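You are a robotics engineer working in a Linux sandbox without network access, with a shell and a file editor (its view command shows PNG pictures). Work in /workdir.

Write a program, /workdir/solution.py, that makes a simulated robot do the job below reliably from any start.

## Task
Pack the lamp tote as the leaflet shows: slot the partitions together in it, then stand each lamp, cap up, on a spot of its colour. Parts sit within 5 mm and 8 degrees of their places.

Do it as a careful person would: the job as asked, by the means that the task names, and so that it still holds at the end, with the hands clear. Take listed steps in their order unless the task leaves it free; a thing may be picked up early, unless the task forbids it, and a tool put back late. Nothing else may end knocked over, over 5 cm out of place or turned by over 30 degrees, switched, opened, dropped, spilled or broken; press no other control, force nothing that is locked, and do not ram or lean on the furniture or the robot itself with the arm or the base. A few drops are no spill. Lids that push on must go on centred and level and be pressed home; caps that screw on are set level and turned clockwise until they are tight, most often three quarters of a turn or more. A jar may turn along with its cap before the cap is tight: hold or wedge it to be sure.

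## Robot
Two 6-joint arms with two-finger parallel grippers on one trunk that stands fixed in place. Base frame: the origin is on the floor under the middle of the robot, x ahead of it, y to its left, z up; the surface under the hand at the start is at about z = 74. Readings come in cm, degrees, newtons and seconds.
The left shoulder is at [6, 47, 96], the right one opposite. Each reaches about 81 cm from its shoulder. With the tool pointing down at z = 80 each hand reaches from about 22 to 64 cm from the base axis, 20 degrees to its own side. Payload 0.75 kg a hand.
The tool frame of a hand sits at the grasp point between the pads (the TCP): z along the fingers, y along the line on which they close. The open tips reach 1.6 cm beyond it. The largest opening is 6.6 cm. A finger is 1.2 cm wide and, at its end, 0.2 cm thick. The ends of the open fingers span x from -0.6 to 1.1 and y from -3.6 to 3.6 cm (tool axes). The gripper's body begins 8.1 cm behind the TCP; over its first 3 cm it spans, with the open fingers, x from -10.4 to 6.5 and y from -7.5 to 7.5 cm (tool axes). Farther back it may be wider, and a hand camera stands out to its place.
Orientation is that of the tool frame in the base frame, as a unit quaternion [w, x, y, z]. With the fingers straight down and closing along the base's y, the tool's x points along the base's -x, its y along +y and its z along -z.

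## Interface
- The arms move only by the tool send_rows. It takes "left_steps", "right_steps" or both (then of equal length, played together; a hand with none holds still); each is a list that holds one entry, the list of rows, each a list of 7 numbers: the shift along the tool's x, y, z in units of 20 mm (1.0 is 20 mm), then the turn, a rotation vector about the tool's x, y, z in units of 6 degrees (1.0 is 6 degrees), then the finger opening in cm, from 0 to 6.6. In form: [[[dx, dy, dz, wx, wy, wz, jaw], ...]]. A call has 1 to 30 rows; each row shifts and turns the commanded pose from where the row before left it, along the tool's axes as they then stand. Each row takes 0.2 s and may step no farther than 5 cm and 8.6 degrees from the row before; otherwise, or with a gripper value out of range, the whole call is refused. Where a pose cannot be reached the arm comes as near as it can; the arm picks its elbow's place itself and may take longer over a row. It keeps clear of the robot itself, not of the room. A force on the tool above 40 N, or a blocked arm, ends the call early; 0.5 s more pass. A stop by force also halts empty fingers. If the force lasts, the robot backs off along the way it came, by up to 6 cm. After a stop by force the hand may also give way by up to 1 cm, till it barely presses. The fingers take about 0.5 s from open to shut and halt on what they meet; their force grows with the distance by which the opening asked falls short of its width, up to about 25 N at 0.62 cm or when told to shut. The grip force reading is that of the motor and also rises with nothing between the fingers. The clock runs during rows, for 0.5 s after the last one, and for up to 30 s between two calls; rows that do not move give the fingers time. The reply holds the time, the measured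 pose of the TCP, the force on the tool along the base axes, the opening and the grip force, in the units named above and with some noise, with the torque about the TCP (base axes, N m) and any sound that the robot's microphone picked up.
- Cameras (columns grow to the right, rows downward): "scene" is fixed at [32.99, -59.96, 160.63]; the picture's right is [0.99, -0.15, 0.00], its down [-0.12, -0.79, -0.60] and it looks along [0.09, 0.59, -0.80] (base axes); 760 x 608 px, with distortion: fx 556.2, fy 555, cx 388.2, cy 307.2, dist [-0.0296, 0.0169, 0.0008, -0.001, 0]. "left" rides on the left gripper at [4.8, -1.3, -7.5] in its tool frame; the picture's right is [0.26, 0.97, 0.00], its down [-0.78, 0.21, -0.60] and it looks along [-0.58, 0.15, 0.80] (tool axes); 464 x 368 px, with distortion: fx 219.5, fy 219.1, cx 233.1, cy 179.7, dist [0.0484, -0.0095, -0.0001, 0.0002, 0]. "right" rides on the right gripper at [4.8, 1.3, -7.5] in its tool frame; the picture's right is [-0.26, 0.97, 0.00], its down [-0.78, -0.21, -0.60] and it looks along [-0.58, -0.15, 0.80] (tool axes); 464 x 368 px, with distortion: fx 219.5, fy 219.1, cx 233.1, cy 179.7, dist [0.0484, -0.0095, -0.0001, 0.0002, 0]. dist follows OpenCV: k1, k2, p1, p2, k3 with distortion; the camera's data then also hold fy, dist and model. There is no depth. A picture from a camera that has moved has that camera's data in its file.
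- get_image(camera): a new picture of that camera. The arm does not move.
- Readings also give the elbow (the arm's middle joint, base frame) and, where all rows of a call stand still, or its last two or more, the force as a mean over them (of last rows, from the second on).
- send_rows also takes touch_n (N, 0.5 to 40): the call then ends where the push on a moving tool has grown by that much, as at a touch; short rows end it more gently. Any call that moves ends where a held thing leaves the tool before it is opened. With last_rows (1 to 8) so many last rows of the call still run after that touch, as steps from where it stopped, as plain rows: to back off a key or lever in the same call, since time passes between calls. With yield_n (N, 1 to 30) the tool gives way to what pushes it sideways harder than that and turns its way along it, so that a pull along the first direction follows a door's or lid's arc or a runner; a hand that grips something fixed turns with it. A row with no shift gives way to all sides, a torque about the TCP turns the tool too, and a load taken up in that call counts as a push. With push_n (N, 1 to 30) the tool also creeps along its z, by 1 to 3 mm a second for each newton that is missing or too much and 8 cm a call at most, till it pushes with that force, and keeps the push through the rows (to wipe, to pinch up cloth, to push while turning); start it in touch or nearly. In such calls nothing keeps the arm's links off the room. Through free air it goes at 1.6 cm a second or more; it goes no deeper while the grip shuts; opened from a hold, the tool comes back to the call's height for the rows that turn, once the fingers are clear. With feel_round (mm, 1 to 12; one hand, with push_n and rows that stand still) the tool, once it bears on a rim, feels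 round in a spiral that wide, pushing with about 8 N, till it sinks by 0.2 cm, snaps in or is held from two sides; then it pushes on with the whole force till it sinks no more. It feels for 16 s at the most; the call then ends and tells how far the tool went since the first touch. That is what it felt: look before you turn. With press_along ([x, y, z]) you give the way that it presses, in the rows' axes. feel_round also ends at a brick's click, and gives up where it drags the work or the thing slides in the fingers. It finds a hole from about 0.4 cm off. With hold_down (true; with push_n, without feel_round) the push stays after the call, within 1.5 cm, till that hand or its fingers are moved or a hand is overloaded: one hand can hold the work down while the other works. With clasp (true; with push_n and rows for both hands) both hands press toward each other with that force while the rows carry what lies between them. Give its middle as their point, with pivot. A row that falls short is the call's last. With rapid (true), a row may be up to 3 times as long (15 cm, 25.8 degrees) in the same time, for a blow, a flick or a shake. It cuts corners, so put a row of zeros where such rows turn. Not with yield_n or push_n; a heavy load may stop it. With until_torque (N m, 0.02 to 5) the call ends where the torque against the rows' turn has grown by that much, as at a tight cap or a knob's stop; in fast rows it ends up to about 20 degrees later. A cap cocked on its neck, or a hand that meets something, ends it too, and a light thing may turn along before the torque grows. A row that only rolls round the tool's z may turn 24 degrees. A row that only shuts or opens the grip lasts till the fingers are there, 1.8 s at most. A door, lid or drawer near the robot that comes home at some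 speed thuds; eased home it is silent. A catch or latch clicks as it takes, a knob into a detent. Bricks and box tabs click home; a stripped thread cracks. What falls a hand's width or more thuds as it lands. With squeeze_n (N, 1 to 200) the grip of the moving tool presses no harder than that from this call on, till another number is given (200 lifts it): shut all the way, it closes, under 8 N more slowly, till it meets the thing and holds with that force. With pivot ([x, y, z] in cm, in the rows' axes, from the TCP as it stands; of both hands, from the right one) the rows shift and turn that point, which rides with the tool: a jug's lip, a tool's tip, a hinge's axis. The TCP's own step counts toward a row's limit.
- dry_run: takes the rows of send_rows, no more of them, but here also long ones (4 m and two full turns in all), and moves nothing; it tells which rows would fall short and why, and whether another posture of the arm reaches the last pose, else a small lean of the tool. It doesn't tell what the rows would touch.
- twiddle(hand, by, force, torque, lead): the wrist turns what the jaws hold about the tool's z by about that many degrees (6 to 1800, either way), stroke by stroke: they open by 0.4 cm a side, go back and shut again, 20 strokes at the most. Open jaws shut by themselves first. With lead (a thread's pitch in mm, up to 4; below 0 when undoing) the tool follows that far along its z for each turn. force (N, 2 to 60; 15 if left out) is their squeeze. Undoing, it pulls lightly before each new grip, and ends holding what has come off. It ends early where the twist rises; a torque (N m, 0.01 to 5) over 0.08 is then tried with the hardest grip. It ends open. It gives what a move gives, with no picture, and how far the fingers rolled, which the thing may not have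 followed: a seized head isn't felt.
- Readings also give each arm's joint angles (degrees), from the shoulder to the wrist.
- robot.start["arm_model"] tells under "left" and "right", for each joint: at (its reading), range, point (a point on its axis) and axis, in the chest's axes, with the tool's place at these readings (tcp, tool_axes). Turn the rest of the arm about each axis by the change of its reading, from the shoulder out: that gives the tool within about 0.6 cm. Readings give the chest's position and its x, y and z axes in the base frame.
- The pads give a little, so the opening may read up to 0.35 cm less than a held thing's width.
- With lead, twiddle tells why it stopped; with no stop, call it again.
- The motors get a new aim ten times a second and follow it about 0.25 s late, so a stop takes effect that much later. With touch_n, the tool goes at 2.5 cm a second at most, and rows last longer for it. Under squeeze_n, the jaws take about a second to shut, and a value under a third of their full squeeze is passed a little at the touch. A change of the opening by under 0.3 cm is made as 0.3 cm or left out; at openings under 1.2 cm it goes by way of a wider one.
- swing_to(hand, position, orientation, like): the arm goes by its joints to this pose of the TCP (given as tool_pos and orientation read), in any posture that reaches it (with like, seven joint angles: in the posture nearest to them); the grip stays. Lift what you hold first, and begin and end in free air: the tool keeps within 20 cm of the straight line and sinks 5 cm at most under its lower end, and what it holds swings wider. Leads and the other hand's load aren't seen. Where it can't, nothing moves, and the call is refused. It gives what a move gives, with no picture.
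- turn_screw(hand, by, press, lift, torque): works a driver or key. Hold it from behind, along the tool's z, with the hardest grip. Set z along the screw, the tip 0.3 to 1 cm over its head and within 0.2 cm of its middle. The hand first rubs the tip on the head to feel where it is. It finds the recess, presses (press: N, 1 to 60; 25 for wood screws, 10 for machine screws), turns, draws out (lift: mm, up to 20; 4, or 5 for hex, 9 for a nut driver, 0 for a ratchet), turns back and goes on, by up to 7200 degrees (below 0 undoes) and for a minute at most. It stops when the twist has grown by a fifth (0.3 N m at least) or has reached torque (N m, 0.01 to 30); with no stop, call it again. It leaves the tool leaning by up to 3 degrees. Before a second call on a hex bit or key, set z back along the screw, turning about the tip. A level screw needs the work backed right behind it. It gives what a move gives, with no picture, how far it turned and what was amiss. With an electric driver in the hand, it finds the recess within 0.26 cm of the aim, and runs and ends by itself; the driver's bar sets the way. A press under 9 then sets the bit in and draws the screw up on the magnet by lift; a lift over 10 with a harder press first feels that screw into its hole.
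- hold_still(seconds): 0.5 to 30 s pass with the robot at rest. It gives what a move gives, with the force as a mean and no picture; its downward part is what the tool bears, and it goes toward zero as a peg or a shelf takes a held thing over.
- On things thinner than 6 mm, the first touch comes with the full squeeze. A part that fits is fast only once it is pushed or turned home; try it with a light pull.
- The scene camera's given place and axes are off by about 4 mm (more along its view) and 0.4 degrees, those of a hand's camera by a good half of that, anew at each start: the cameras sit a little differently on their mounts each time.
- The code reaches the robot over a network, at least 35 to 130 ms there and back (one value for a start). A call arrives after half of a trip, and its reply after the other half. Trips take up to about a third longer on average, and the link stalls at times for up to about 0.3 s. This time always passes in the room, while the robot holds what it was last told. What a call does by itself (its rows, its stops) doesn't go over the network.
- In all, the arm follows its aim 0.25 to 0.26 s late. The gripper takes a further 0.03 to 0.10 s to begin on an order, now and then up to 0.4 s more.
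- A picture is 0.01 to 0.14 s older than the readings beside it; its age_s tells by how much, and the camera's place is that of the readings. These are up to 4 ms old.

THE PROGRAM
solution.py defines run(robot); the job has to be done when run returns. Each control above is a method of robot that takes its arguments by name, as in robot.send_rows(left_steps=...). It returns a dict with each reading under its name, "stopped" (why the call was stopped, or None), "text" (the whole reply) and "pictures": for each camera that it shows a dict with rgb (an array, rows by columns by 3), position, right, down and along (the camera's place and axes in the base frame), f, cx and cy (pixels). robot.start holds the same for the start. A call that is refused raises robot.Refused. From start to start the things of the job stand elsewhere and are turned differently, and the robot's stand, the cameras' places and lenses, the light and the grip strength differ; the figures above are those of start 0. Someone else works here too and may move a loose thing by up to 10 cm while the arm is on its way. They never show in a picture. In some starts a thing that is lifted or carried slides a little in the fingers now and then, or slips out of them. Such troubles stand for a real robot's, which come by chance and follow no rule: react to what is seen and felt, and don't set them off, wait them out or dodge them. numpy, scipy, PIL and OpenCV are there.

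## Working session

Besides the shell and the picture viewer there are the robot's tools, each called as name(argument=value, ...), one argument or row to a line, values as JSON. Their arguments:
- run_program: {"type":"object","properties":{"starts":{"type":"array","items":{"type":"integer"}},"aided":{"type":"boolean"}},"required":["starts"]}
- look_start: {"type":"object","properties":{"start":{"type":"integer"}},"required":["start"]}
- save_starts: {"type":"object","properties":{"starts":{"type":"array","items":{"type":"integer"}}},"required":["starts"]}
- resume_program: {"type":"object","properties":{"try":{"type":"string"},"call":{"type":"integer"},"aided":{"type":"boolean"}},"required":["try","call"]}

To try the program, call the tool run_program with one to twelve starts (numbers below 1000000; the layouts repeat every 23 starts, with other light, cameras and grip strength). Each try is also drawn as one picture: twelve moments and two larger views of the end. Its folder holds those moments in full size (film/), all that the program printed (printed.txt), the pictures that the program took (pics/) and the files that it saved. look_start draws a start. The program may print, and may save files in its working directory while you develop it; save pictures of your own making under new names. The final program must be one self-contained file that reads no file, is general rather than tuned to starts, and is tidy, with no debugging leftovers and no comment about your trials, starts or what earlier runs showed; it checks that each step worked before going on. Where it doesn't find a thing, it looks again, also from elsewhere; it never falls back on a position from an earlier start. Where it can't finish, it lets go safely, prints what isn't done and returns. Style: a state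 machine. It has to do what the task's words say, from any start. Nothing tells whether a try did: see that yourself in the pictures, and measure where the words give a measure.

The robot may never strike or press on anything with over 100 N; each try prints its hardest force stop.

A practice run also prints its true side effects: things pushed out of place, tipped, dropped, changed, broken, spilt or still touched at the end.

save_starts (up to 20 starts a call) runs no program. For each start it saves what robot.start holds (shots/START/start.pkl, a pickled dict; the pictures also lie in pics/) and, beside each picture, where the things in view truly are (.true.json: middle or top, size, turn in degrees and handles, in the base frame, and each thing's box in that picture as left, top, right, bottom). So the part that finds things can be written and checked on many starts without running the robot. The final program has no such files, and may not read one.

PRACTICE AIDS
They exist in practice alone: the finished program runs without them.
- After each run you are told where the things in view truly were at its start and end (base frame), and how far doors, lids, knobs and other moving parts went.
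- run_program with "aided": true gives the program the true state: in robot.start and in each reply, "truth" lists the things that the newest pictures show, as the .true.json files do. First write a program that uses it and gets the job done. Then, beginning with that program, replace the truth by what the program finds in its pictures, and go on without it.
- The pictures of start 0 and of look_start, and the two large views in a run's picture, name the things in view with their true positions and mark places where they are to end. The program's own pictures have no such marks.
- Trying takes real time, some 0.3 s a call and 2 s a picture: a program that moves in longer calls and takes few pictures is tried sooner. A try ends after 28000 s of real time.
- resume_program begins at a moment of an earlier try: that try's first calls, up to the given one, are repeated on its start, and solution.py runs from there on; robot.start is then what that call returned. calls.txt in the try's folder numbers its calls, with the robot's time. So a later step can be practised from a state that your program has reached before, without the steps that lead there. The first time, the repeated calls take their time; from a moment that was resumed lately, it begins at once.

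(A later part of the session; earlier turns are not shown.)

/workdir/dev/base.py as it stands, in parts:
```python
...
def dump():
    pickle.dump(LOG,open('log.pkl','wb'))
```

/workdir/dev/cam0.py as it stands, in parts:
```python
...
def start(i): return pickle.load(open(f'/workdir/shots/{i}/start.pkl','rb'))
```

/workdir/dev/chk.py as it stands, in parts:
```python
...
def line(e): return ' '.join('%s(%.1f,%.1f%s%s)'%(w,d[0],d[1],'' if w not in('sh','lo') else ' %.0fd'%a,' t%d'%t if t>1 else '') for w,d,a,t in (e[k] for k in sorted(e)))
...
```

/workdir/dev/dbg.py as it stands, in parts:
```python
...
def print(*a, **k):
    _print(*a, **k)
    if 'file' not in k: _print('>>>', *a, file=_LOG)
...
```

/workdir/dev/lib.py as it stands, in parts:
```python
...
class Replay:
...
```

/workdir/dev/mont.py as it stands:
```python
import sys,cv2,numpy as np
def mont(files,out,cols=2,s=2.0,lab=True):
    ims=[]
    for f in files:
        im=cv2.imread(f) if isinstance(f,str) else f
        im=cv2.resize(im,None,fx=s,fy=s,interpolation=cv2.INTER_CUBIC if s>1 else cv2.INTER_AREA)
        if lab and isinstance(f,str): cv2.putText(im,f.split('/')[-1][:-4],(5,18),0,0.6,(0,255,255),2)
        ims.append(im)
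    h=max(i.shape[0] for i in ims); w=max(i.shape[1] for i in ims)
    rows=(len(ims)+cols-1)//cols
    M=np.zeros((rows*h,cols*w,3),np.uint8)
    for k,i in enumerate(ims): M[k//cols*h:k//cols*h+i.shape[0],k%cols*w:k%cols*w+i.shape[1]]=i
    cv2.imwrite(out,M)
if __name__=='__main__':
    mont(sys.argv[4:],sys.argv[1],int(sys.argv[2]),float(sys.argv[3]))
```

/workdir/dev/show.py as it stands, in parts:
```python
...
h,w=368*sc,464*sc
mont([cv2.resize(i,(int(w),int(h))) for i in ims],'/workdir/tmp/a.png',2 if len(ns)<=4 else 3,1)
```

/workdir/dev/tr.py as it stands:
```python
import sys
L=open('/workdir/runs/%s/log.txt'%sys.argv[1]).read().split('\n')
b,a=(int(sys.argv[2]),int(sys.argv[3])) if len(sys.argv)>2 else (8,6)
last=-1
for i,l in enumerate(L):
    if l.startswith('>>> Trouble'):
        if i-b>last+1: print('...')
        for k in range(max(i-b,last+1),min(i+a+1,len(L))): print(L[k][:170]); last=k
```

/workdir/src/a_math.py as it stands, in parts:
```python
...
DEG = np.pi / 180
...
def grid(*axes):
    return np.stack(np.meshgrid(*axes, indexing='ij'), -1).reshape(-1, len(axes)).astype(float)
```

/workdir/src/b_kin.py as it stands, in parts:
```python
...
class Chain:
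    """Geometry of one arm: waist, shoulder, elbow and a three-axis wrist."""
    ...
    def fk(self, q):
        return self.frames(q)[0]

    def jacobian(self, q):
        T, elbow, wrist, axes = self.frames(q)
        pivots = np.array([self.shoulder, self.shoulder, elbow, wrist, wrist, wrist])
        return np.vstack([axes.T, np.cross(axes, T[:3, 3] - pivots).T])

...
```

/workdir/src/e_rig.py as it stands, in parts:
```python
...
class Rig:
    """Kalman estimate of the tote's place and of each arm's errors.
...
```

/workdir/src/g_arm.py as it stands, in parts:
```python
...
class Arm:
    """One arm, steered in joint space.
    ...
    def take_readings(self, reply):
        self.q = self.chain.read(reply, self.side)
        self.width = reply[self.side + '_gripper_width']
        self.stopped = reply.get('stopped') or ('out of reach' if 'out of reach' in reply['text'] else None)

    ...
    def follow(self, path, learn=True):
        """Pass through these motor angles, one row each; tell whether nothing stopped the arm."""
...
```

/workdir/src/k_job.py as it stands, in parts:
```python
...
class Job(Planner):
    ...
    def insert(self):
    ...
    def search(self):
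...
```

```bash
cd /workdir && python dev/tr.py 013_start6 30 6 | head -80
```

```text
...
   v30 left tote True 129/139 [-0.01  0.02 -0.15 -0.01  0.01 -0.02] jumps 0 est-true [0.21 0.43 0.  ] dyaw 0.3 tilt 0.0/0
   v[29, 30] load True 151/168 slid [ 0.03 -0.16  0.16  0.02 -0.01 -0.01] w 0.19 est-true [ 0.26  0.5  -0.02] dyaw 0.4 tilt 0.1/0
   lower True off [ 0.08 -0.2  -0.14  0.1   0.04  0.11] F [2.9, -1.5, 4.1]
   lower True off [-0.07 -0.24 -0.05  0.14  0.08  0.1 ] F [1.3, -1.2, 3.9]
   v31 right tote True 154/165 [ 0.01  0.03  0.04  0.04 -0.04 -0.  ] jumps 0 est-true [0.24 0.4  0.  ] dyaw 0.4 tilt 0.0/0
   v32 left tote True 75/85 [-0.03  0.01 -0.    0.01  0.05  0.01] jumps 0 est-true [0.24 0.42 0.  ] dyaw 0.4 tilt 0.0/0
   v[31, 32] load True 156/175 slid [-0.55  0.81 -0.52 -0.05 -0.03 -0.27] w 0.19 est-true [0.27 0.55 0.21] dyaw 0.9 tilt 0.7/0
   grip left (1.8000000000000003,) width 1.8 force 0.1
   v33 right tote True 159/177 [ 0.04  0.03  0.06  0.01 -0.    0.  ] jumps 0 est-true [0.25 0.42 0.  ] dyaw 0.4 tilt 0.0/0
   v34 left tote True 205/227 [ 0.04  0.01 -0.06  0.01  0.03  0.  ] jumps 0 est-true [0.26 0.43 0.  ] dyaw 0.4 tilt 0.0/0
   packed lo 0.25/1.4
CHOOSE t=176 call=90 cpu=13
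FETCH t=176 call=90 cpu=19 short partition [ 57.59 -23.52  74.8 ] right x -4.2 z 3.5 tilt 20 flip 0 lean 0 cost 0.06 goal [-2.85  0.  ]
   v35 right tote None 4/4
   v35 confirms ['wide h'] missing []
   v36 right tote None 0/0
   v36 confirms ['wide h'] missing []
   settle 0.03 -> 0.03 in 0
   settle 0.11 -> 0.11 in 0
   grip right (0, 200) width 0.22 force 26.7
   v[37] load False 9/18 slid [ 0.  0.  0. -0.  0. -0.] w 0.22 est-true [ 0.56  0.51 -0.01] dyaw 1.3 tilt 0.5/1
CARRY t=194 call=98 cpu=20
HAND_OVER t=194 call=98 cpu=21
   v[38, 39] load True 83/83 slid [ 0.33  0.78  0.32 -0.13  0.01  0.08] w 0.22 est-true [ 0.29  0.31 -0.01] dyaw 0.8 tilt 1.0/1
   settle 0.65 -> 0.11 in 2
   settle 0.07 -> 0.07 in 0
   grip left (0, 200) width 0.19 force 26.4
   grip right (2.2,) width 2.21 force 0.0
   v[40, 41] load True 83/91 slid [-0.14  0.05 -0.24  0.04 -0.02 -0.03] w 0.19 est-true [0.28 0.31 0.17] dyaw 0.8 tilt 1.0/0
CARRY t=220 call=111 cpu=22
>>> Trouble in carry: no way on is found for the short partition
RECOVER t=220 call=111 cpu=22
CARRY t=224 call=115 cpu=22
>>> Trouble in carry: no way on is found for the short partition
RECOVER t=224 call=115 cpu=22
CARRY t=228 call=119 cpu=22
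>>> Trouble in carry: no way on is found for the short partition
RECOVER t=228 call=119 cpu=22
CARRY t=232 call=123 cpu=22
>>> Trouble in carry: no way on is found for the short partition
RECOVER t=232 call=123 cpu=22
CARRY t=236 call=127 cpu=22
>>> Trouble in carry: no way on is found for the short partition
RECOVER t=236 call=127 cpu=22
CARRY t=240 call=131 cpu=22
>>> Trouble in carry: no way on is found for the short partition
RECOVER t=240 call=131 cpu=22
CARRY t=244 call=135 cpu=22
>>> Trouble in carry: no way on is found for the short partition
RECOVER t=244 call=135 cpu=22
CARRY t=248 call=139 cpu=22
>>> Trouble in carry: no way on is found for the short partition
FINISH t=248 call=139 cpu=23
>>> Not done: short partition, short partition, short partition, short partition, red lamp, red lamp, yellow lamp, yellow lamp, green lamp, green lamp, blue lamp, blue la
>>> calls 144 pics 42 clock 263.5 cpu 23
leaflet [72.41 -7.84 74.  ] 15.230407210784875
tote [49.26  7.83 74.  ] -87.6456431277479
red lamp [35.31 39.69 74.  ] 8.343264829744564e-05
```

```bash
cd /workdir && python dev/tr.py 013_start8 12 4 | head -150
```

```text
...
   grip right (0, 200) width 0.19 force 32.8
   v[44] load False 19/26 slid [0. 0. 0. 0. 0. 0.] w 0.19 est-true [-0.27  0.11  0.09] dyaw 0.2 tilt 0.1/1
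CARRY t=240 call=108 cpu=19
INSERT t=240 call=108 cpu=19 right x -3.2 z 3.5 tilt 10 flip 0 lean 0 cost 0.39
   v45 left tote True 341/355 [ 0.02  0.05 -0.07  0.01  0.02  0.01] jumps 0 est-true [-0.2 -0.   0. ] dyaw -0.4 tilt 0.0/0
   v46 right tote True 270/270 [ 0.01  0.01  0.09 -0.04 -0.   -0.01] jumps 0 est-true [-0.2  -0.01  0.  ] dyaw -0.4 tilt 0.0/0
   v[45, 46] load True 94/111 slid [ 0.02 -0.19 -0.37 -0.03 -0.05  0.01] w 0.19 est-true [-0.24  0.07  0.04] dyaw 0.3 tilt 0.5/1
   settle 0.40 -> 0.56 in 6
   lower True off [-0.01 -0.04  0.15  0.11 -0.04 -0.59] F [0.9, 2.3, 4.3]
   v47 left tote True 203/238 [-0.01  0.03 -0.3   0.05  0.05 -0.01] jumps 0 est-true [-0.25  0.03  0.  ] dyaw -0.6 tilt 0.0/0
   v48 right tote True 157/157 [ 0.04  0.02 -0.02 -0.01 -0.01 -0.02] jumps 0 est-true [-0.26  0.02  0.  ] dyaw -0.6 tilt 0.0/0
   v[47, 48] load True 100/107 slid [ 0.06 -0.7  -0.01 -0.02 -0.   -0.05] w 0.19 est-true [-0.18  0.1   0.1 ] dyaw 0.8 tilt 0.8/1
>>> Trouble in insert: the short partition does not go in
RECOVER t=268 call=124 cpu=20
CARRY t=274 call=128 cpu=20
INSERT t=274 call=128 cpu=20 right x -3.2 z 3.4 tilt 9 flip 0 lean 0 cost 0.42
   v49 left tote True 327/342 [ 0.02  0.01  0.04  0.03 -0.01 -0.  ] jumps 0 est-true [-0.23  0.01  0.  ] dyaw -0.6 tilt 0.0/0
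   v50 right tote True 269/270 [-0.03 -0.    0.09 -0.01  0.01  0.  ] jumps 0 est-true [-0.23  0.02  0.  ] dyaw -0.5 tilt 0.0/0
   v[49, 50] load True 98/111 slid [ 0.01  0.42  0.07  0.02 -0.    0.05] w 0.19 est-true [-0.14  0.09  0.06] dyaw 0.5 tilt 0.9/1
   settle 0.58 -> 0.12 in 6
   lower True off [-0.69  0.21  0.07 -0.02 -0.25 -0.86] F [-10.7, -22.2, 0.2]
   v51 left tote True 211/238 [-0.01  0.02 -0.1  -0.02 -0.01 -0.01] jumps 0 est-true [-0.25  0.01  0.  ] dyaw -0.6 tilt 0.0/0
   v52 right tote True 159/160 [ 0.07 -0.02  0.05 -0.01  0.   -0.  ] jumps 0 est-true [-0.25  0.01  0.  ] dyaw -0.6 tilt 0.0/0
   v[51, 52] load True 98/104 slid [-0.01 -0.39  0.18 -0.02 -0.   -0.05] w 0.19 est-true [-0.13  0.04  0.04] dyaw 0.4 tilt 0.7/1
>>> Trouble in insert: the short partition does not go in
RECOVER t=287 call=142 cpu=21
CARRY t=293 call=146 cpu=21
INSERT t=293 call=146 cpu=21 right x -3.2 z 3.4 tilt 9 flip 0 lean 0 cost 0.42
   v53 left tote True 352/366 [ 0.02  0.02  0.08 -0.02  0.03  0.01] jumps 0 est-true [-0.26  0.04  0.  ] dyaw -0.5 tilt 0.0/0
   v54 right tote True 277/278 [-0.02  0.04  0.07 -0.03 -0.02 -0.02] jumps 0 est-true [-0.27  0.03  0.  ] dyaw -0.5 tilt 0.0/0
   v[53, 54] load True 87/111 slid [-0.1   0.54 -0.01  0.03 -0.    0.01] w 0.19 est-true [-0.26  0.14  0.03] dyaw 0.3 tilt 0.6/1
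   settle 0.31 -> 0.08 in 4
   lower True off [-0.81  0.25  0.02 -0.2  -0.48 -0.98] F [-0.1, -1.6, 3.4]
   v55 left tote True 227/255 [-0.03  0.04  0.15 -0.07  0.    0.01] jumps 0 est-true [-0.23  0.03  0.  ] dyaw -0.3 tilt 0.0/0
   v56 right tote True 149/149 [ 0.08  0.02  0.11  0.01 -0.01 -0.  ] jumps 0 est-true [-0.22  0.02  0.  ] dyaw -0.3 tilt 0.0/0
   v[55, 56] load True 89/100 slid [ 0.05 -0.56  0.06 -0.02  0.01 -0.04] w 0.19 est-true [-0.15  0.04  0.07] dyaw 0.5 tilt 1.0/1
>>> Trouble in insert: the short partition does not go in
RECOVER t=304 call=158 cpu=21
CARRY t=310 call=162 cpu=21
INSERT t=310 call=162 cpu=21 right x -3.2 z 3.4 tilt 9 flip 0 lean 0 cost 0.41
   v57 left tote True 334/354 [ 0.02  0.02  0.01 -0.01  0.03 -0.01] jumps 0 est-true [-0.23  0.05  0.  ] dyaw -0.3 tilt 0.0/0
...
CARRY t=343 call=189 cpu=24
INSERT t=343 call=189 cpu=24 right x -3.2 z 3.4 tilt 0 flip 0 lean 0 cost 0.07
   v68 left tote True 337/347 [ 0.07 -0.01  0.01 -0.   -0.01 -0.01] jumps 0 est-true [-0.16  0.08  0.  ] dyaw -0.2 tilt 0.0/0
   v69 right tote True 207/222 [-0.02  0.    0.04  0.01  0.02  0.03] jumps 0 est-true [-0.16  0.08  0.  ] dyaw -0.1 tilt 0.0/0
   v[68, 69] load True 69/87 slid [-0.22  0.29 -0.21  0.04 -0.04  0.  ] w 0.19 est-true [-0.26  0.11  0.04] dyaw 0.1 tilt 0.9/1
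   settle 0.70 -> 0.10 in 5
   lower True off [-0.4   0.26  0.11 -0.15 -0.19 -0.02] F [-1.4, -1.8, 2.9]
   v70 left tote True 197/210 [ 0.05  0.   -0.02 -0.02 -0.02 -0.01] jumps 0 est-true [-0.17  0.06  0.  ] dyaw -0.2 tilt 0.0/0
   v71 right tote True 196/196 [-0.04  0.04 -0.05  0.    0.02  0.  ] jumps 0 est-true [-0.17  0.07  0.  ] dyaw -0.2 tilt 0.0/0
   v[70, 71] load True 110/110 slid [-0.45 -0.53 -0.33 -0.05 -0.02 -0.06] w 0.19 est-true [-0.21  0.08  0.05] dyaw 0.3 tilt 0.3/1
   lower True off [ 1.46 -0.81  0.12  0.15  0.7   0.3 ] F [6.7, 11.7, 9.1]
   lower False off [ 2.19 -1.21  0.16  0.26  0.93  2.21] F [-10.5, -15.4, 22.1]
>>> Trouble in insert: the short partition does not go in
RECOVER t=368 call=206 cpu=25
CARRY t=373 call=210 cpu=25
INSERT t=373 call=210 cpu=25 right x -3.2 z 3.3 tilt 1 flip 0 lean 0 cost 0.08
   v72 left tote True 304/320 [ 0.01  0.02 -0.67  0.49  0.2  -0.02] jumps 0 est-true [-0.2  -0.03  0.  ] dyaw 0.2 tilt 0.0/0
```

```bash
cd /workdir && cat > dev/fol.py <<'E'
import sys; sys.path.insert(0,'/workdir/dev')
from lib import *
def load(run):
    f=open('/workdir/runs/%s/follow.pkl'%run,'rb'); out=[]
    while True:
        try: out.append(pickle.load(f))
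        except Exception: break
    return out
if __name__=='__main__':
  np.set_printoptions(precision=2,suppress=True,linewidth=220)
  a,b=float(sys.argv[2]),float(sys.argv[3])
  for side,(q0,o0,l0,tr0,t0),path,order,q1,learn,ld,t1 in load(sys.argv[1]):
    if a<=t0<=b:
        print('%.0f'%t0,side[0],len(path),'L' if learn else '-','want',(path[-1]-q0)/DEG,'miss',(path[-1]-q1)/DEG,'ord-q',None if order is None else (order-q1)/DEG, 'q',np.round(q1/DEG))
E
python dev/fol.py 013_start8 238 370
```

```text
240 l 27 L want [-73.16 -37.76   2.98  60.83  53.88 -95.59] miss [ 0.39 -0.29 -0.1  -0.13 -0.23  0.47] ord-q [ 0.41 -1.93  0.03 -0.16  0.31  0.62] q [ -7. -14. 113.   2.  81.  -9.]
246 r 28 L want [ 28.24  50.93 -87.36   1.48  37.97   7.42] miss [ 0.05  0.44 -1.25  0.23  0.62  0.29] ord-q [ 0.19  0.11 -1.79  0.03  0.73  0.04] q [ 63.  57.  34. -12.  84.  64.]
253 l 20 L want [  31.71   37.49  -10.09   49.83  -26.87 -100.4 ] miss [ 0.17 -0.45  0.9   0.5  -0.26 -0.92] ord-q [ 0.29 -0.63 -0.17  0.6  -0.32 -0.49] q [  24.   24.  102.   51.   55. -109.]
258 r 5 L want [-0.01  1.4   3.97  0.29 -5.36  1.53] miss [-0.05 -0.31 -0.06 -0.08  0.22  0.55] ord-q [ 0.09 -0.38 -0.22 -0.13 -0.19  0.48] q [ 63.  58.  38. -12.  78.  65.]
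260 r 1 L want [-0.05 -0.31  0.    0.    0.22  0.55] miss [ 0.01 -0.3   0.62 -0.03 -1.07  0.08] ord-q [ 0.04 -3.52  0.42 -0.13 -0.58  0.34] q [ 63.  58.  38. -11.  80.  66.]
261 r 1 L want [ 0.   -0.3   0.56 -0.11 -1.07  0.  ] miss [ 0.01  0.08  0.59 -0.18 -0.62  0.01] ord-q [ 0.05 -3.33  0.76 -0.23 -0.9   0.31] q [ 63.  58.  37. -11.  79.  66.]
262 r 1 L want [ 0.    0.08  0.59 -0.18 -0.62  0.  ] miss [-0.    0.13 -1.43 -0.2   0.95 -0.22] ord-q [ 0.03 -0.12 -0.9  -0.36  0.3   0.09] q [ 63.  58.  39. -11.  78.  66.]
263 r 1 L want [ 0.    0.13 -1.43 -0.2   0.95  0.  ] miss [ 0.01 -0.06 -0.33  0.11  0.73 -0.29] ord-q [ 0.04 -0.23 -1.62 -0.17  0.57 -0.11] q [ 63.  58.  38. -12.  78.  66.]
264 r 1 L want [ 0.   -0.06 -0.33  0.11  0.73 -0.42] miss [ 0.2   0.49  0.58 -0.06 -0.15 -0.09] ord-q [ 0.23 -2.87 -0.91 -0.18  0.13  0.09] q [ 63.  58.  37. -12.  79.  66.]
265 r 1 L want [ 0.22  0.49  0.58  0.   -0.15  0.  ] miss [ 0.23 -1.29  1.68  0.   -0.94 -0.05] ord-q [ 0.4  -1.5   1.35 -0.16 -1.02  0.08] q [ 63.  59.  36. -12.  80.  66.]
266 r 2 - want [ 0.23 -0.56  3.13 -0.13 -3.1   0.21] miss [ 0.09  0.31  0.32  0.07 -0.38  0.23] ord-q [ 0.26 -2.76 -0.01 -0.14 -0.46  0.24] q [ 63.  58.  39. -12.  77.  66.]
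267 r 2 - want [ 0.09  0.54  0.65  0.05 -0.92  0.32] miss [ 0.11 -0.07 -0.24  0.03  0.35  0.21] ord-q [ 0.28 -0.28 -0.57 -0.13  0.27  0.21] q [ 63.  59.  40. -12.  76.  66.]
270 l 2 L want [ 0.   -0.33 -0.14 -0.25  0.3   0.43] miss [-0.14  0.28 -0.09 -0.14 -0.31 -0.42] ord-q [ 0.1  -2.43 -0.62  0.17  0.2  -0.1 ] q [  25.   24.  102.   51.   55. -108.]
272 r 7 L want [ 0.01 -2.01 -6.98  0.2   8.88 -1.42] miss [-0.09  0.12  0.03  0.15  0.31 -0.2 ] ord-q [ 0.08 -2.94 -1.11 -0.    0.49 -0.07] q [ 63.  57.  33. -12.  84.  65.]
274 r 3 L want [-0.27  0.1   0.03  0.81  0.68 -0.02] miss [-0.23 -0.98  1.13  0.01 -0.63  0.08] ord-q [-0.07 -1.19  0.62 -0.05 -0.26  0.08] q [ 63.  58.  32. -11.  86.  65.]
276 l 3 L want [-0.22  0.03  1.26  0.41 -0.71 -1.83] miss [-0.4   0.21 -0.13 -0.24  0.42 -0.04] ord-q [-0.15 -0.67  0.01  0.16  0.21 -0.16] q [  25.   23.  103.   52.   54. -110.]
277 r 5 L want [-0.12  0.3   5.59 -0.49 -6.58  0.95] miss [-0.07  0.33  0.36 -0.19 -0.25  0.2 ] ord-q [-0.06 -0.47  0.02 -0.41 -0.33  0.21] q [ 63.  58.  37. -11.  79.  66.]
280 r 1 L want [-0.07  0.33  0.36 -0.19 -0.25  0.  ] miss [-0.09 -0.14  0.34  0.17 -0.16 -0.  ] ord-q [-0.12 -0.74  0.22 -0.16 -0.39  0.13] q [ 63.  59.  37. -11.  79.  66.]
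281 r 1 L want [-0.09 -0.14  0.34  0.17 -0.16  0.  ] miss [-0.01 -0.17  0.85  0.07 -0.5   0.08] ord-q [-0.09 -3.16  0.94  0.01 -0.83  0.21] q [ 63.  59.  36. -11.  80.  65.]
282 r 1 L want [ 0.   -0.17  0.85  0.   -0.5   0.  ] miss [-0.   -0.12 -0.07 -0.03  0.14  0.04] ord-q [-0.09 -3.22  0.53 -0.05 -0.48  0.22] q [ 63.  59.  37. -11.  79.  65.]
283 r 1 L want [ 0.   -0.12 -0.07  0.    0.14  0.  ] miss [ 0.09 -0.02  1.41 -0.15 -0.38 -0.02] ord-q [-0.   -3.19  0.29 -0.18 -0.38  0.18] q [ 63.  58.  36. -11.  80.  65.]
284 r 1 L want [ 0.08  0.    1.41 -0.11 -0.38  0.  ] miss [-0.12  0.39 -0.44  0.2   0.51 -0.27] ord-q [ 0.05 -2.79  0.12 -0.02 -0.03 -0.07] q [ 63.  58.  38. -12.  79.  66.]
285 r 1 L want [-0.12  0.37 -0.44  0.2   0.51  0.  ] miss [ 0.02  0.42 -0.94  0.22  0.87 -0.03] ord-q [-0.01 -0.27 -1.21  0.09  0.64  0.01] q [ 63.  58.  38. -12.  78.  66.]
286 r 3 - want [ 0.02  1.12  0.57  0.15 -1.31  0.35] miss [ 0.05 -0.68 -0.28  0.1   0.26  0.07] ord-q [ 0.09 -1.11  0.01  0.1   0.03  0.09] q [ 63.  60.  39. -11.  77.  66.]
289 l 2 L want [ 0.   -0.34 -0.14 -0.26  0.3   0.44] miss [-0.01  0.48 -0.1  -0.   -0.17  0.  ] ord-q [ 0.11 -2.04 -0.68  0.22  0.15  0.07] q [  25.   23.  103.   51.   55. -109.]
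291 r 8 L want [ 0.01 -2.81 -6.16  0.17  8.86 -1.36] miss [-0.   -0.63  1.02 -0.2  -0.45 -0.08] ord-q [ 0.08 -3.56  0.18 -0.2  -0.15 -0.03] q [ 63.  58.  32. -11.  86.  65.]
293 r 3 L want [-0.08 -0.63  1.02  0.15 -1.14 -0.11] miss [-0.08 -0.08  0.41  0.07 -0.7  -0.13] ord-q [-0.11 -3.39  0.71 -0.04 -0.93 -0.12] q [ 63.  57.  32. -11.  86.  65.]
295 l 3 L want [-0.5   0.98 -0.43  0.16  0.1  -0.76] miss [-0.23  0.28 -0.14 -0.01  0.07  0.16] ord-q [-0.22 -0.17 -0.78  0.25  0.3   0.01] q [  25.   23.  103.   52.   55. -110.]
296 r 5 L want [ 0.09  1.32  4.88 -0.6  -6.53  0.85] miss [ 0.06 -0.07 -0.29 -0.21  0.05  0.32] ord-q [ 0.16 -0.5   0.25 -0.32 -0.61  0.35] q [ 63.  59.  37. -11.  79.  65.]
298 r 1 L want [ 0.06 -0.07 -0.29 -0.21  0.    0.  ] miss [-0.06  1.12 -0.79  0.1   0.42 -0.23] ord-q [ 0.07 -2.25 -1.02 -0.14 -0.21 -0.01] q [ 63.  57.  38. -12.  79.  66.]
300 r 1 L want [-0.06  1.12 -0.79  0.    0.46  0.  ] miss [-0.07  1.16 -2.11  0.05  1.17 -0.04] ord-q [-0.14  0.68 -2.81 -0.12  1.2   0.04] q [ 63.  57.  39. -12.  78.  66.]
301 r 1 L want [-0.07  1.16 -2.11  0.15  1.17  0.  ] miss [-0.05  0.75 -1.45  0.11  0.73 -0.23] ord-q [-0.13  0.28 -2.15  0.04  0.75 -0.15] q [ 63.  58.  39. -12.  78.  66.]
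302 r 1 L want [-0.05  0.75 -1.45  0.11  0.73  0.  ] miss [-0.06  0.41 -0.78  0.16  0.46 -0.03] ord-q [-0.16  0.39 -2.35  0.15  0.92 -0.09] q [ 63.  58.  38. -12.  79.  66.]
303 r 3 - want [-0.06  1.12  0.71  0.09 -1.72  0.14] miss [-0.02  0.09 -2.02  0.15  1.07 -0.2 ] ord-q [-0.16  0.31 -1.64  0.24  0.7  -0.28] q [ 63.  59.  41. -12.  76.  66.]
305 l 2 L want [ 0.   -0.33 -0.14 -0.25  0.31  0.44] miss [-0.01 -0.11 -0.01  0.01 -0.03  0.08] ord-q [ 0.04 -2.35 -0.73  0.23  0.23  0.15] q [  25.   23.  103.   51.   55. -109.]
308 r 8 L want [ 0.01 -2.13 -7.56  0.2   9.56 -1.54] miss [-0.01 -0.26  1.53 -0.27 -0.61  0.31] ord-q [ 0.05 -2.94 -0.51 -0.18  0.13  0.24] q [ 63.  57.  31. -11.  86.  64.]
310 r 3 L want [-0.16 -0.27  1.53  0.45 -1.24  0.02] miss [-0.05 -0.18 -0.2  -0.12 -0.08  0.01] ord-q [-0.19 -2.87  0.17 -0.02 -0.46 -0.07] q [ 63.  57.  33. -11.  85.  64.]
311 l 3 L want [-0.32  0.27  0.46  0.53 -0.3  -0.49] miss [-0.13 -0.12  0.09 -0.12  0.    0.27] ord-q [-0.26 -0.41  0.14  0.13  0.04  0.22] q [  25.   24.  103.   52.   55. -110.]
313 r 5 L want [ 0.05  0.82  4.92 -0.58 -6.24  0.94] miss [-0.06 -0.5  -0.75  0.11  0.41  0.37] ord-q [ 0.04 -0.28 -0.5  -0.06 -0.01  0.29] q [ 63.  59.  39. -11.  78.  65.]
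315 r 1 L want [-0.06 -0.5  -0.75  0.11  0.41  0.37] miss [-0.07 -0.57  3.11  0.13 -1.62 -0.07] ord-q [-0.24 -3.37  1.08  0.15 -0.88  0.08] q [ 63.  59.  35. -11.  80.  65.]
316 r 1 L want [-0.07 -0.57  3.11  0.13 -1.62  0.  ] miss [-0.07 -0.14  0.32  0.11 -0.04  0.04] ord-q [-0.24 -2.94  0.11  0.13 -0.22  0.19] q [ 63.  58.  37. -11.  79.  65.]
317 r 3 - want [-0.07  0.58  1.8   0.05 -2.21  0.31] miss [ 0.04 -0.67  0.46 -0.04 -0.35 -0.21] ord-q [-0.17 -0.74  0.45  0.04 -0.55 -0.04] q [ 63.  59.  39. -11.  77.  66.]
319 r 3 - want [-0.12  0.95  1.26  0.36 -2.43  0.03] miss [ 0.05 -0.42  0.18 -0.09 -0.26  0.08] ord-q [-0.16 -0.5   0.17  0.   -0.46  0.25] q [ 63.  61.  40. -11.  75.  66.]
321 r 3 - want [ 0.05  1.15  1.06 -0.19 -2.67  0.45] miss [-0.04  0.21 -0.16 -0.   -0.53 -0.29] ord-q [ 0.02  0.13 -0.16 -0.1  -0.73 -0.12] q [ 63.  62.  41. -11.  73.  67.]
324 r 9 L want [ 0.01 -4.37 -5.43  0.27  9.7  -1.44] miss [ 0.06 -0.21  1.6  -0.31 -0.78  0.32] ord-q [ 0.13 -3.1  -0.44 -0.22 -0.04  0.24] q [ 63.  58.  34. -10.  83.  65.]
326 r 24 L want [-37.62 -50.18  89.23   7.97 -35.85 -23.03] miss [-0.07 -0.43 -0.02 -0.06  0.1  -0.11] ord-q [-0.28 -1.98  0.06  0.11 -0.09 -0.18] q [ 26.   9. 123.  -3.  47.  42.]
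334 r 5 L want [-0.25  3.69  1.77 -0.05 -5.81 -0.62] miss [ 0.37 -0.47  0.06  0.13 -0.06  0.07] ord-q [ 0.12 -0.17  0.15  0.11 -0.19  0.01] q [ 25.  13. 125.  -3.  41.  41.]
336 r 1 L want [ 0.28 -0.43  0.    0.    0.    0.  ] miss [ 0.03  0.17 -0.11 -0.13  0.09  0.27] ord-q [ 0.09 -1.67  0.02 -0.08 -0.08  0.21] q [ 25.  12. 125.  -3.  41.  41.]
337 r 4 L want [ 0.02  4.85  0.86  0.02 -5.6   0.25] miss [-0.21  0.03 -0.26 -0.05  0.2  -0.23] ord-q [-0.13  0.04 -0.17 -0.01  0.09 -0.07] q [ 26.  17. 126.  -3.  36.  41.]
340 r 10 L want [  0.03 -12.43  -4.39   0.02  16.82   0.01] miss [ 0.17 -0.35  1.5  -0.48 -0.74  0.41] ord-q [ 0.12 -2.01 -0.46 -0.38  0.    0.44] q [ 25.   5. 120.  -2.  53.  41.]
343 r 24 L want [ 32.02  39.99 -64.61  -0.4   25.08  17.34] miss [ 0.05  0.51  0.2  -0.12  0.04  0.14] ord-q [ 0.    0.23 -1.83 -0.17  0.79  0.17] q [57. 44. 55. -2. 78. 58.]
349 l 8 L want [ 11.36  -4.03   5.83   5.51 -22.1  -24.84] miss [-0.19 -0.04 -0.29 -0.09  0.18 -0.05] ord-q [ 0.04 -2.29 -0.19  0.02  0.16  0.06] q [  36.   20.  109.   57.   32. -135.]
351 r 6 L want [ 0.1   2.81  3.21 -0.47 -5.19  0.47] miss [ 0.12 -0.63  0.06 -0.1  -0.35  0.31] ord-q [ 0.1  -0.6  -0.14 -0.22 -0.33  0.42] q [57. 48. 59. -3. 73. 58.]
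354 r 1 L want [ 0.12 -0.63  0.06  0.   -0.35  0.  ] miss [ 0.1  -0.5   0.64  0.07 -0.35  0.05] ord-q [ 0.15 -3.35  0.48 -0.11 -0.54  0.34] q [57. 48. 58. -3. 73. 58.]
355 r 1 L want [ 0.1  -0.5   0.64  0.   -0.35  0.36] miss [ 0.11  0.07  0.31  0.05 -0.12  0.03] ord-q [ 0.22 -3.08  0.53 -0.09 -0.52  0.36] q [57. 47. 58. -3. 73. 59.]
356 r 1 L want [ 0.11  0.07  0.31  0.   -0.12  0.  ] miss [-0.04 -0.16 -0.16 -0.03  0.21 -0.24] ord-q [ 0.13 -0.52  0.25 -0.13 -0.27  0.1 ] q [58. 47. 59. -3. 73. 59.]
357 r 1 L want [ 0.   -0.16 -0.16  0.    0.21  0.  ] miss [-0.    0.34  1.56  0.02 -0.84  0.03] ord-q [ 0.14 -2.77 -0.34 -0.1  -0.06  0.24] q [58. 47. 57. -3. 74. 59.]
358 r 1 L want [-0.05  0.34  1.56  0.   -0.84  0.  ] miss [-0.02  0.07  0.04 -0.05 -0.14  0.05] ord-q [-0.05 -0.38  0.35 -0.18 -0.5   0.25] q [58. 47. 59. -3. 73. 59.]
359 r 3 - want [-0.03  1.14  0.97 -0.04 -2.15 -0.12] miss [-0.02  0.11 -0.22 -0.03 -0.37  0.1 ] ord-q [-0.07 -0.3   0.12 -0.18 -0.81 -0.04] q [58. 48. 60. -3. 71. 59.]
361 r 4 - want [-0.11  2.27 -0.32  0.28 -1.74  0.31] miss [-0.08  0.01  1.28 -0.08  0.    0.01] ord-q [-0.12 -0.41 -0.61  0.03 -0.43  0.24] q [58. 50. 58. -3. 70. 59.]
363 r 3 - want [-0.08  0.35  1.42 -0.08 -0.48  0.01] miss [-0.21  0.61  0.14 -0.04  0.92 -0.08] ord-q [-0.26  0.19  0.49 -0.19  0.48  0.15] q [58. 50. 59. -3. 68. 59.]
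364 r 5 - want [-0.22  2.09  0.6  -0.04 -1.02 -0.08] miss [-0.24  2.16  0.1  -0.08 -0.12 -0.04] ord-q [-0.29  1.74  0.45 -0.23 -0.56 -0.18] q [58. 50. 60. -3. 67. 59.]
366 r 5 - want [-0.24  2.54  0.18 -0.08 -0.57 -0.04] miss [-0.23  2.56  0.13 -0.06 -0.19 -0.04] ord-q [-0.27  2.14  0.07 -0.22 -0.63 -0.18] q [58. 50. 60. -3. 67. 59.]
369 l 2 L want [ 0.   -0.36 -0.14 -0.65  0.28  0.76] miss [ 0.09 -0.03  0.13  0.22 -0.3  -0.34] ord-q [ 0.04 -2.28 -0.61  0.38 -0.12 -0.22] q [  36.   19.  109.   56.   33. -134.]
```

```bash
cd /workdir && cat dev/build.py && cat > dev/p3.py <<'E'
import pickle
def run(robot):
    rig=Rig(robot.start); arm=Arm(robot,rig,'right'); rec=[]
    rng=np.random.default_rng(0)
    pickle.dump({k:v for k,v in robot.start.items() if k!='pictures'},open('st.pkl','wb'))
    def note(r,tag):
        arm.take_readings(r); rec.append((tag,arm.order.copy(),arm.q.copy(),np.array(r['right_contact_force']),np.array(r['right_wrist_torque']),r['stopped'],r['text']))
    for P in ([10,0,100,0,80,10],[10,30,65,10,80,10],[10,42,48,-10,85,10],[10,47,38,-12,85,10],[10,50,31,20,85,10]):
        q=np.array(P)*DEG
        T=arm.chain.fk(q); print(T[:3,3])
        x,y,z,w=Rotation.from_matrix(T[:3,:3]).as_quat().tolist()
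        r=robot.swing_to(hand='right',position=T[:3,3].tolist(),orientation=[w,x,y,z]); arm.order=q.copy()
        note(robot.hold_still(seconds=1.0),'sync')
        for k in range(70):
            new=arm.order.copy()
            js=[k%6] if k<24 else [1] if k<40 else rng.choice(6,3,replace=False)
            for j in js: new[j]=q[j]+rng.uniform(-1,1)*[1.5,3,2.5,1.5,1.5,1.5][j]*DEG
            n=1 if k%4<2 else 4
            rows=[]
            for i in range(n): rows+=arm.rows(arm.order+(new-arm.order)*i/n,arm.order+(new-arm.order)*(i+1)/n)
            arm.order=new
            r=robot.send_rows(right_steps=[rows+[[0]*6+[6.6]]*3]); note(r,'step%d'%n)
            if r['stopped']:
                print('stopped',r['stopped']); break
    pickle.dump(rec,open('rec.pkl','wb'))
E
python dev/build.py dev/p3.py && python -c "
import sys; sys.path.insert(0,'dev')
from lib import *
r=Replay('013_start8'); c=Chain(r.start,'right'); print(c.crank/DEG,c.upper,c.fore,c.hand)
for P in ([10,0,100,0,80,10],[10,30,65,10,80,10],[10,42,48,-10,85,10],[10,47,38,-12,85,10],[10,50,31,20,85,10]): print(c.fk(np.array(P)*DEG)[:3,3])"
```

```text
import sys,glob
s=''.join(open(f).read() for f in sorted(glob.glob('/workdir/src/*.py')))
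for f in sys.argv[1:]: s+='\n\n'+open(f).read()
open('/workdir/solution.py','w').write(s.rstrip()+'\n')
compile(s,'solution.py','exec')
11.237390825152595 30.586515002530117 30.001101646439587 19.9714521254715
[ 40.966 -40.834 100.819]
[ 56.435 -34.639  96.788]
[ 61.991 -40.635  94.713]
[ 65.14  -40.772  95.481]
[ 64.979 -29.691  97.218]
```

```bash
cd /workdir && sed -i 's/\[10,/[-5,/g' dev/p3.py && grep -n "for P" dev/p3.py && python dev/build.py dev/p3.py
```

```text
8:    for P in ([-5,0,100,0,80,10],[-5,30,65,10,80,10],[-5,42,48,-10,85,10],[-5,47,38,-12,85,10],[-5,50,31,20,85,10]):
```

run_program(
  starts=[8],
  aided=true,
)

```text
start 8: the program ran to its end; ended at 620 s after 360 calls; force stops 0; side effects: none; picture: runs/014_start8/film.png
truly, at the start (base frame, cm): grey lamp tote middle [39.8, -4.4, 76.7], turned -93.0 degrees; long partition middle [51.4, -1.6, 77.3], turned -92.0 degrees; short partition middle [40.4, -30.6, 77.3], turned -18.0 degrees; short partition middle [39.2, -34.4, 77.3], turned -18.0 degrees; short partition middle [37.9, -38.2, 77.3], turned -18.0 degrees; short partition middle [36.7, -42.0, 77.3], turned -18.0 degrees; red reflector lamp middle [57.5, 12.9, 77.8], turned 64.0 degrees; red reflector lamp middle [25.1, -37.9, 77.8], turned -17.0 degrees; yellow reflector lamp middle [38.0, 35.1, 77.8], turned -144.0 degrees; yellow reflector lamp middle [50.5, 24.0, 77.8], turned -31.0 degrees; green reflector lamp middle [51.0, -43.7, 77.8], turned -174.0 degrees; green reflector lamp middle [29.7, 28.1, 77.8], turned 83.0 degrees; blue reflector lamp middle [23.4, -6.9, 77.8], turned 28.0 degrees; blue reflector lamp middle [24.4, -18.9, 77.8], turned -73.0 degrees; white reflector lamp middle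 [63.4, 29.8, 77.8], turned 100.0 degrees; white reflector lamp middle [38.4, 18.2, 77.8], turned -31.0 degrees
truly, at the end (base frame, cm): grey lamp tote middle [39.8, -4.4, 76.7], turned -93.0 degrees; long partition middle [51.4, -1.6, 77.3], turned -92.0 degrees; short partition middle [40.4, -30.6, 77.3], turned -18.0 degrees; short partition middle [39.2, -34.4, 77.3], turned -18.0 degrees; short partition middle [37.9, -38.2, 77.3], turned -18.0 degrees; short partition middle [36.7, -42.0, 77.3], turned -18.0 degrees; red reflector lamp middle [57.5, 12.9, 77.8], turned 64.0 degrees; red reflector lamp middle [25.1, -37.9, 77.8], turned -17.0 degrees; yellow reflector lamp middle [38.0, 35.1, 77.8], turned -144.0 degrees; yellow reflector lamp middle [50.5, 24.0, 77.8], turned -31.0 degrees; green reflector lamp middle [51.0, -43.7, 77.8], turned -174.0 degrees; green reflector lamp middle [29.7, 28.1, 77.8], turned 83.0 degrees; blue reflector lamp middle [23.4, -6.9, 77.8], turned 28.0 degrees; blue reflector lamp middle [24.4, -18.9, 77.8], turned -73.0 degrees; white reflector lamp middle [63.4, 29.8, 77.8], turned 100.0 degrees; white reflector lamp middle [38.4, 18.2, 77.8], turned -31.0 degrees
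[ 41.37073806 -50.0945386  100.81902741]
[ 57.91612737 -48.11370717  96.78803888]
[ 61.73012542 -55.34376046  94.71285929]
[ 64.73656016 -56.29108153  95.48061001]
[ 67.44895526 -45.54544805  97.2177336 ]
```

```bash
cd /workdir && cat > dev/e4.py <<'E'
import sys; sys.path.insert(0,'/workdir/dev')
from lib import *
np.set_printoptions(precision=2,suppress=True,linewidth=220)
st=pickle.load(open('/workdir/runs/014_start8/st.pkl','rb')); rec=pickle.load(open('/workdir/runs/014_start8/rec.pkl','rb'))
c=Chain(st,'right')
def tau(q,F,M): return c.jacobian(q).T@np.r_[M,F/100]
D=np.array([np.r_[(o-q)/DEG,tau(q,F,M),q/DEG,o/DEG] for t,o,q,F,M,s,x in rec]).reshape(5,71,24)
if __name__=='__main__':
  print(rec[5][6])
  import matplotlib; matplotlib.use('Agg'); import matplotlib.pyplot as plt
  fig,ax=plt.subplots(5,6,figsize=(20,14))
  for p in range(5):
    for j in range(6):
        ax[p,j].scatter(D[p,:,j],D[p,:,6+j],c=np.arange(71),s=12); ax[p,j].grid()
  plt.tight_layout(); plt.savefig('/workdir/tmp/a.png',dpi=75)
E
python dev/e4.py
```

```text
clock: 11.9
left_tool_pos: [33.25, 12.19, 98.42]
left_orientation: [-0.004, 0.001, 1.0, 0.005]
left_contact_force: [-0.1, 0.5, -0.9]
left_mean force: [-0.78, 0.94, -0.65]
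left_wrist_torque: [-0.07, -0.05, 0.03]
left_gripper_width: 6.6
left_finger_force: 0.0
left_joint angles: [52.0, 17.7, 0.0, 80.7, 0.0, 82.4, 51.8]
left_elbow: [15.09, 35.3, 122.8]
right_tool_pos: [41.95, -50.32, 101.58]
right_orientation: [0.008, 0.126, 0.992, -0.011]
right_contact_force: [2.5, 0.1, -3.8]
right_mean force: [3.95, -0.07, -3.59]
right_wrist_torque: [-0.09, -0.35, 0.03]
right_gripper_width: 6.6
right_finger_force: 0.0
right_joint angles: [-4.6, 0.3, 0.0, 98.1, -1.3, 80.7, 10.1]
right_elbow: [12.08, -47.5, 125.99]
right joints allow a turn about the tool's z of: [160.0, -180.0]
chest position: [-0.0, -0.01, 95.99]
chest axes: [[1.0, 0.0, 0.0], [0.0, 1.0, 0.0], [0.0, 0.0, 1.0]]Traceback (most recent call last):
  File "/workdir/dev/e4.py", line 10, in <module>
    import matplotlib; matplotlib.use('Agg'); import matplotlib.pyplot as plt
    ^^^^^^^^^^^^^^^^^
ModuleNotFoundError: No module named 'matplotlib'
```

```bash
cd /workdir && cat > dev/plot.py <<'E'
import cv2,numpy as np
def panel(x,y,title='',w=300,h=220,c=None,line=False):
    im=np.full((h,w,3),255,np.uint8); x=np.asarray(x,float); y=np.asarray(y,float)
    x0,x1,y0,y1=x.min(),x.max()+1e-6,y.min(),y.max()+1e-6
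    X=lambda v:int(35+(v-x0)/(x1-x0)*(w-45)); Y=lambda v:int(h-20-(v-y0)/(y1-y0)*(h-40))
    def ticks(a,b):
        s=10**np.floor(np.log10((b-a)/2)); s*= 1 if (b-a)/s<6 else 2 if (b-a)/s<12 else 5
        return np.arange(np.ceil(a/s),b/s)*s
    for t in ticks(x0,x1): cv2.line(im,(X(t),15),(X(t),h-18),(215,215,215) if abs(t)>1e-9 else (120,120,120),1); cv2.putText(im,'%g'%round(t,3),(X(t)-8,h-5),0,.35,(0,0,0))
    for t in ticks(y0,y1): cv2.line(im,(30,Y(t)),(w-5,Y(t)),(215,215,215) if abs(t)>1e-9 else (120,120,120),1); cv2.putText(im,'%g'%round(t,3),(0,Y(t)+3),0,.35,(0,0,0))
    c=np.linspace(0,1,len(x)) if c is None else (np.asarray(c,float)-np.min(c))/(np.ptp(np.asarray(c,float))+1e-9)
    cols=cv2.applyColorMap((c*255).astype(np.uint8)[:,None],cv2.COLORMAP_JET)[:,0]
    for a,b,k in zip(x,y,cols): cv2.circle(im,(X(a),Y(b)),2,[int(v*.8) for v in k],-1,cv2.LINE_AA)
    cv2.putText(im,title,(35,11),0,.4,(0,0,0)); return im
def sheet(rows,f='/workdir/tmp/a.png'): cv2.imwrite(f,np.vstack([np.hstack(r) for r in rows]))
E
cat > dev/e4.py <<'E'
import sys,re; sys.path.insert(0,'/workdir/dev')
from lib import *
from plot import *
np.set_printoptions(precision=2,suppress=True,linewidth=220)
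st=pickle.load(open('/workdir/runs/014_start8/st.pkl','rb')); rec=pickle.load(open('/workdir/runs/014_start8/rec.pkl','rb'))
c=Chain(st,'right')
def tau(q,F,M): return c.jacobian(q).T@np.r_[M,F/100]
mean=lambda x:np.array(eval(re.search(r'right_mean force: (.*)',x).group(1)))
D=np.array([np.r_[(o-q)/DEG,tau(q,F,M),q/DEG,o/DEG,tau(q,mean(x),M)] for t,o,q,F,M,s,x in rec]).reshape(5,71,30)
if __name__=='__main__':
  sheet([[panel(D[p,:,j],D[p,:,6+j],'p%d j%d'%(p,j),260,200) for j in range(6)] for p in range(5)])
E
python dev/e4.py
```

```text
(no output)
```

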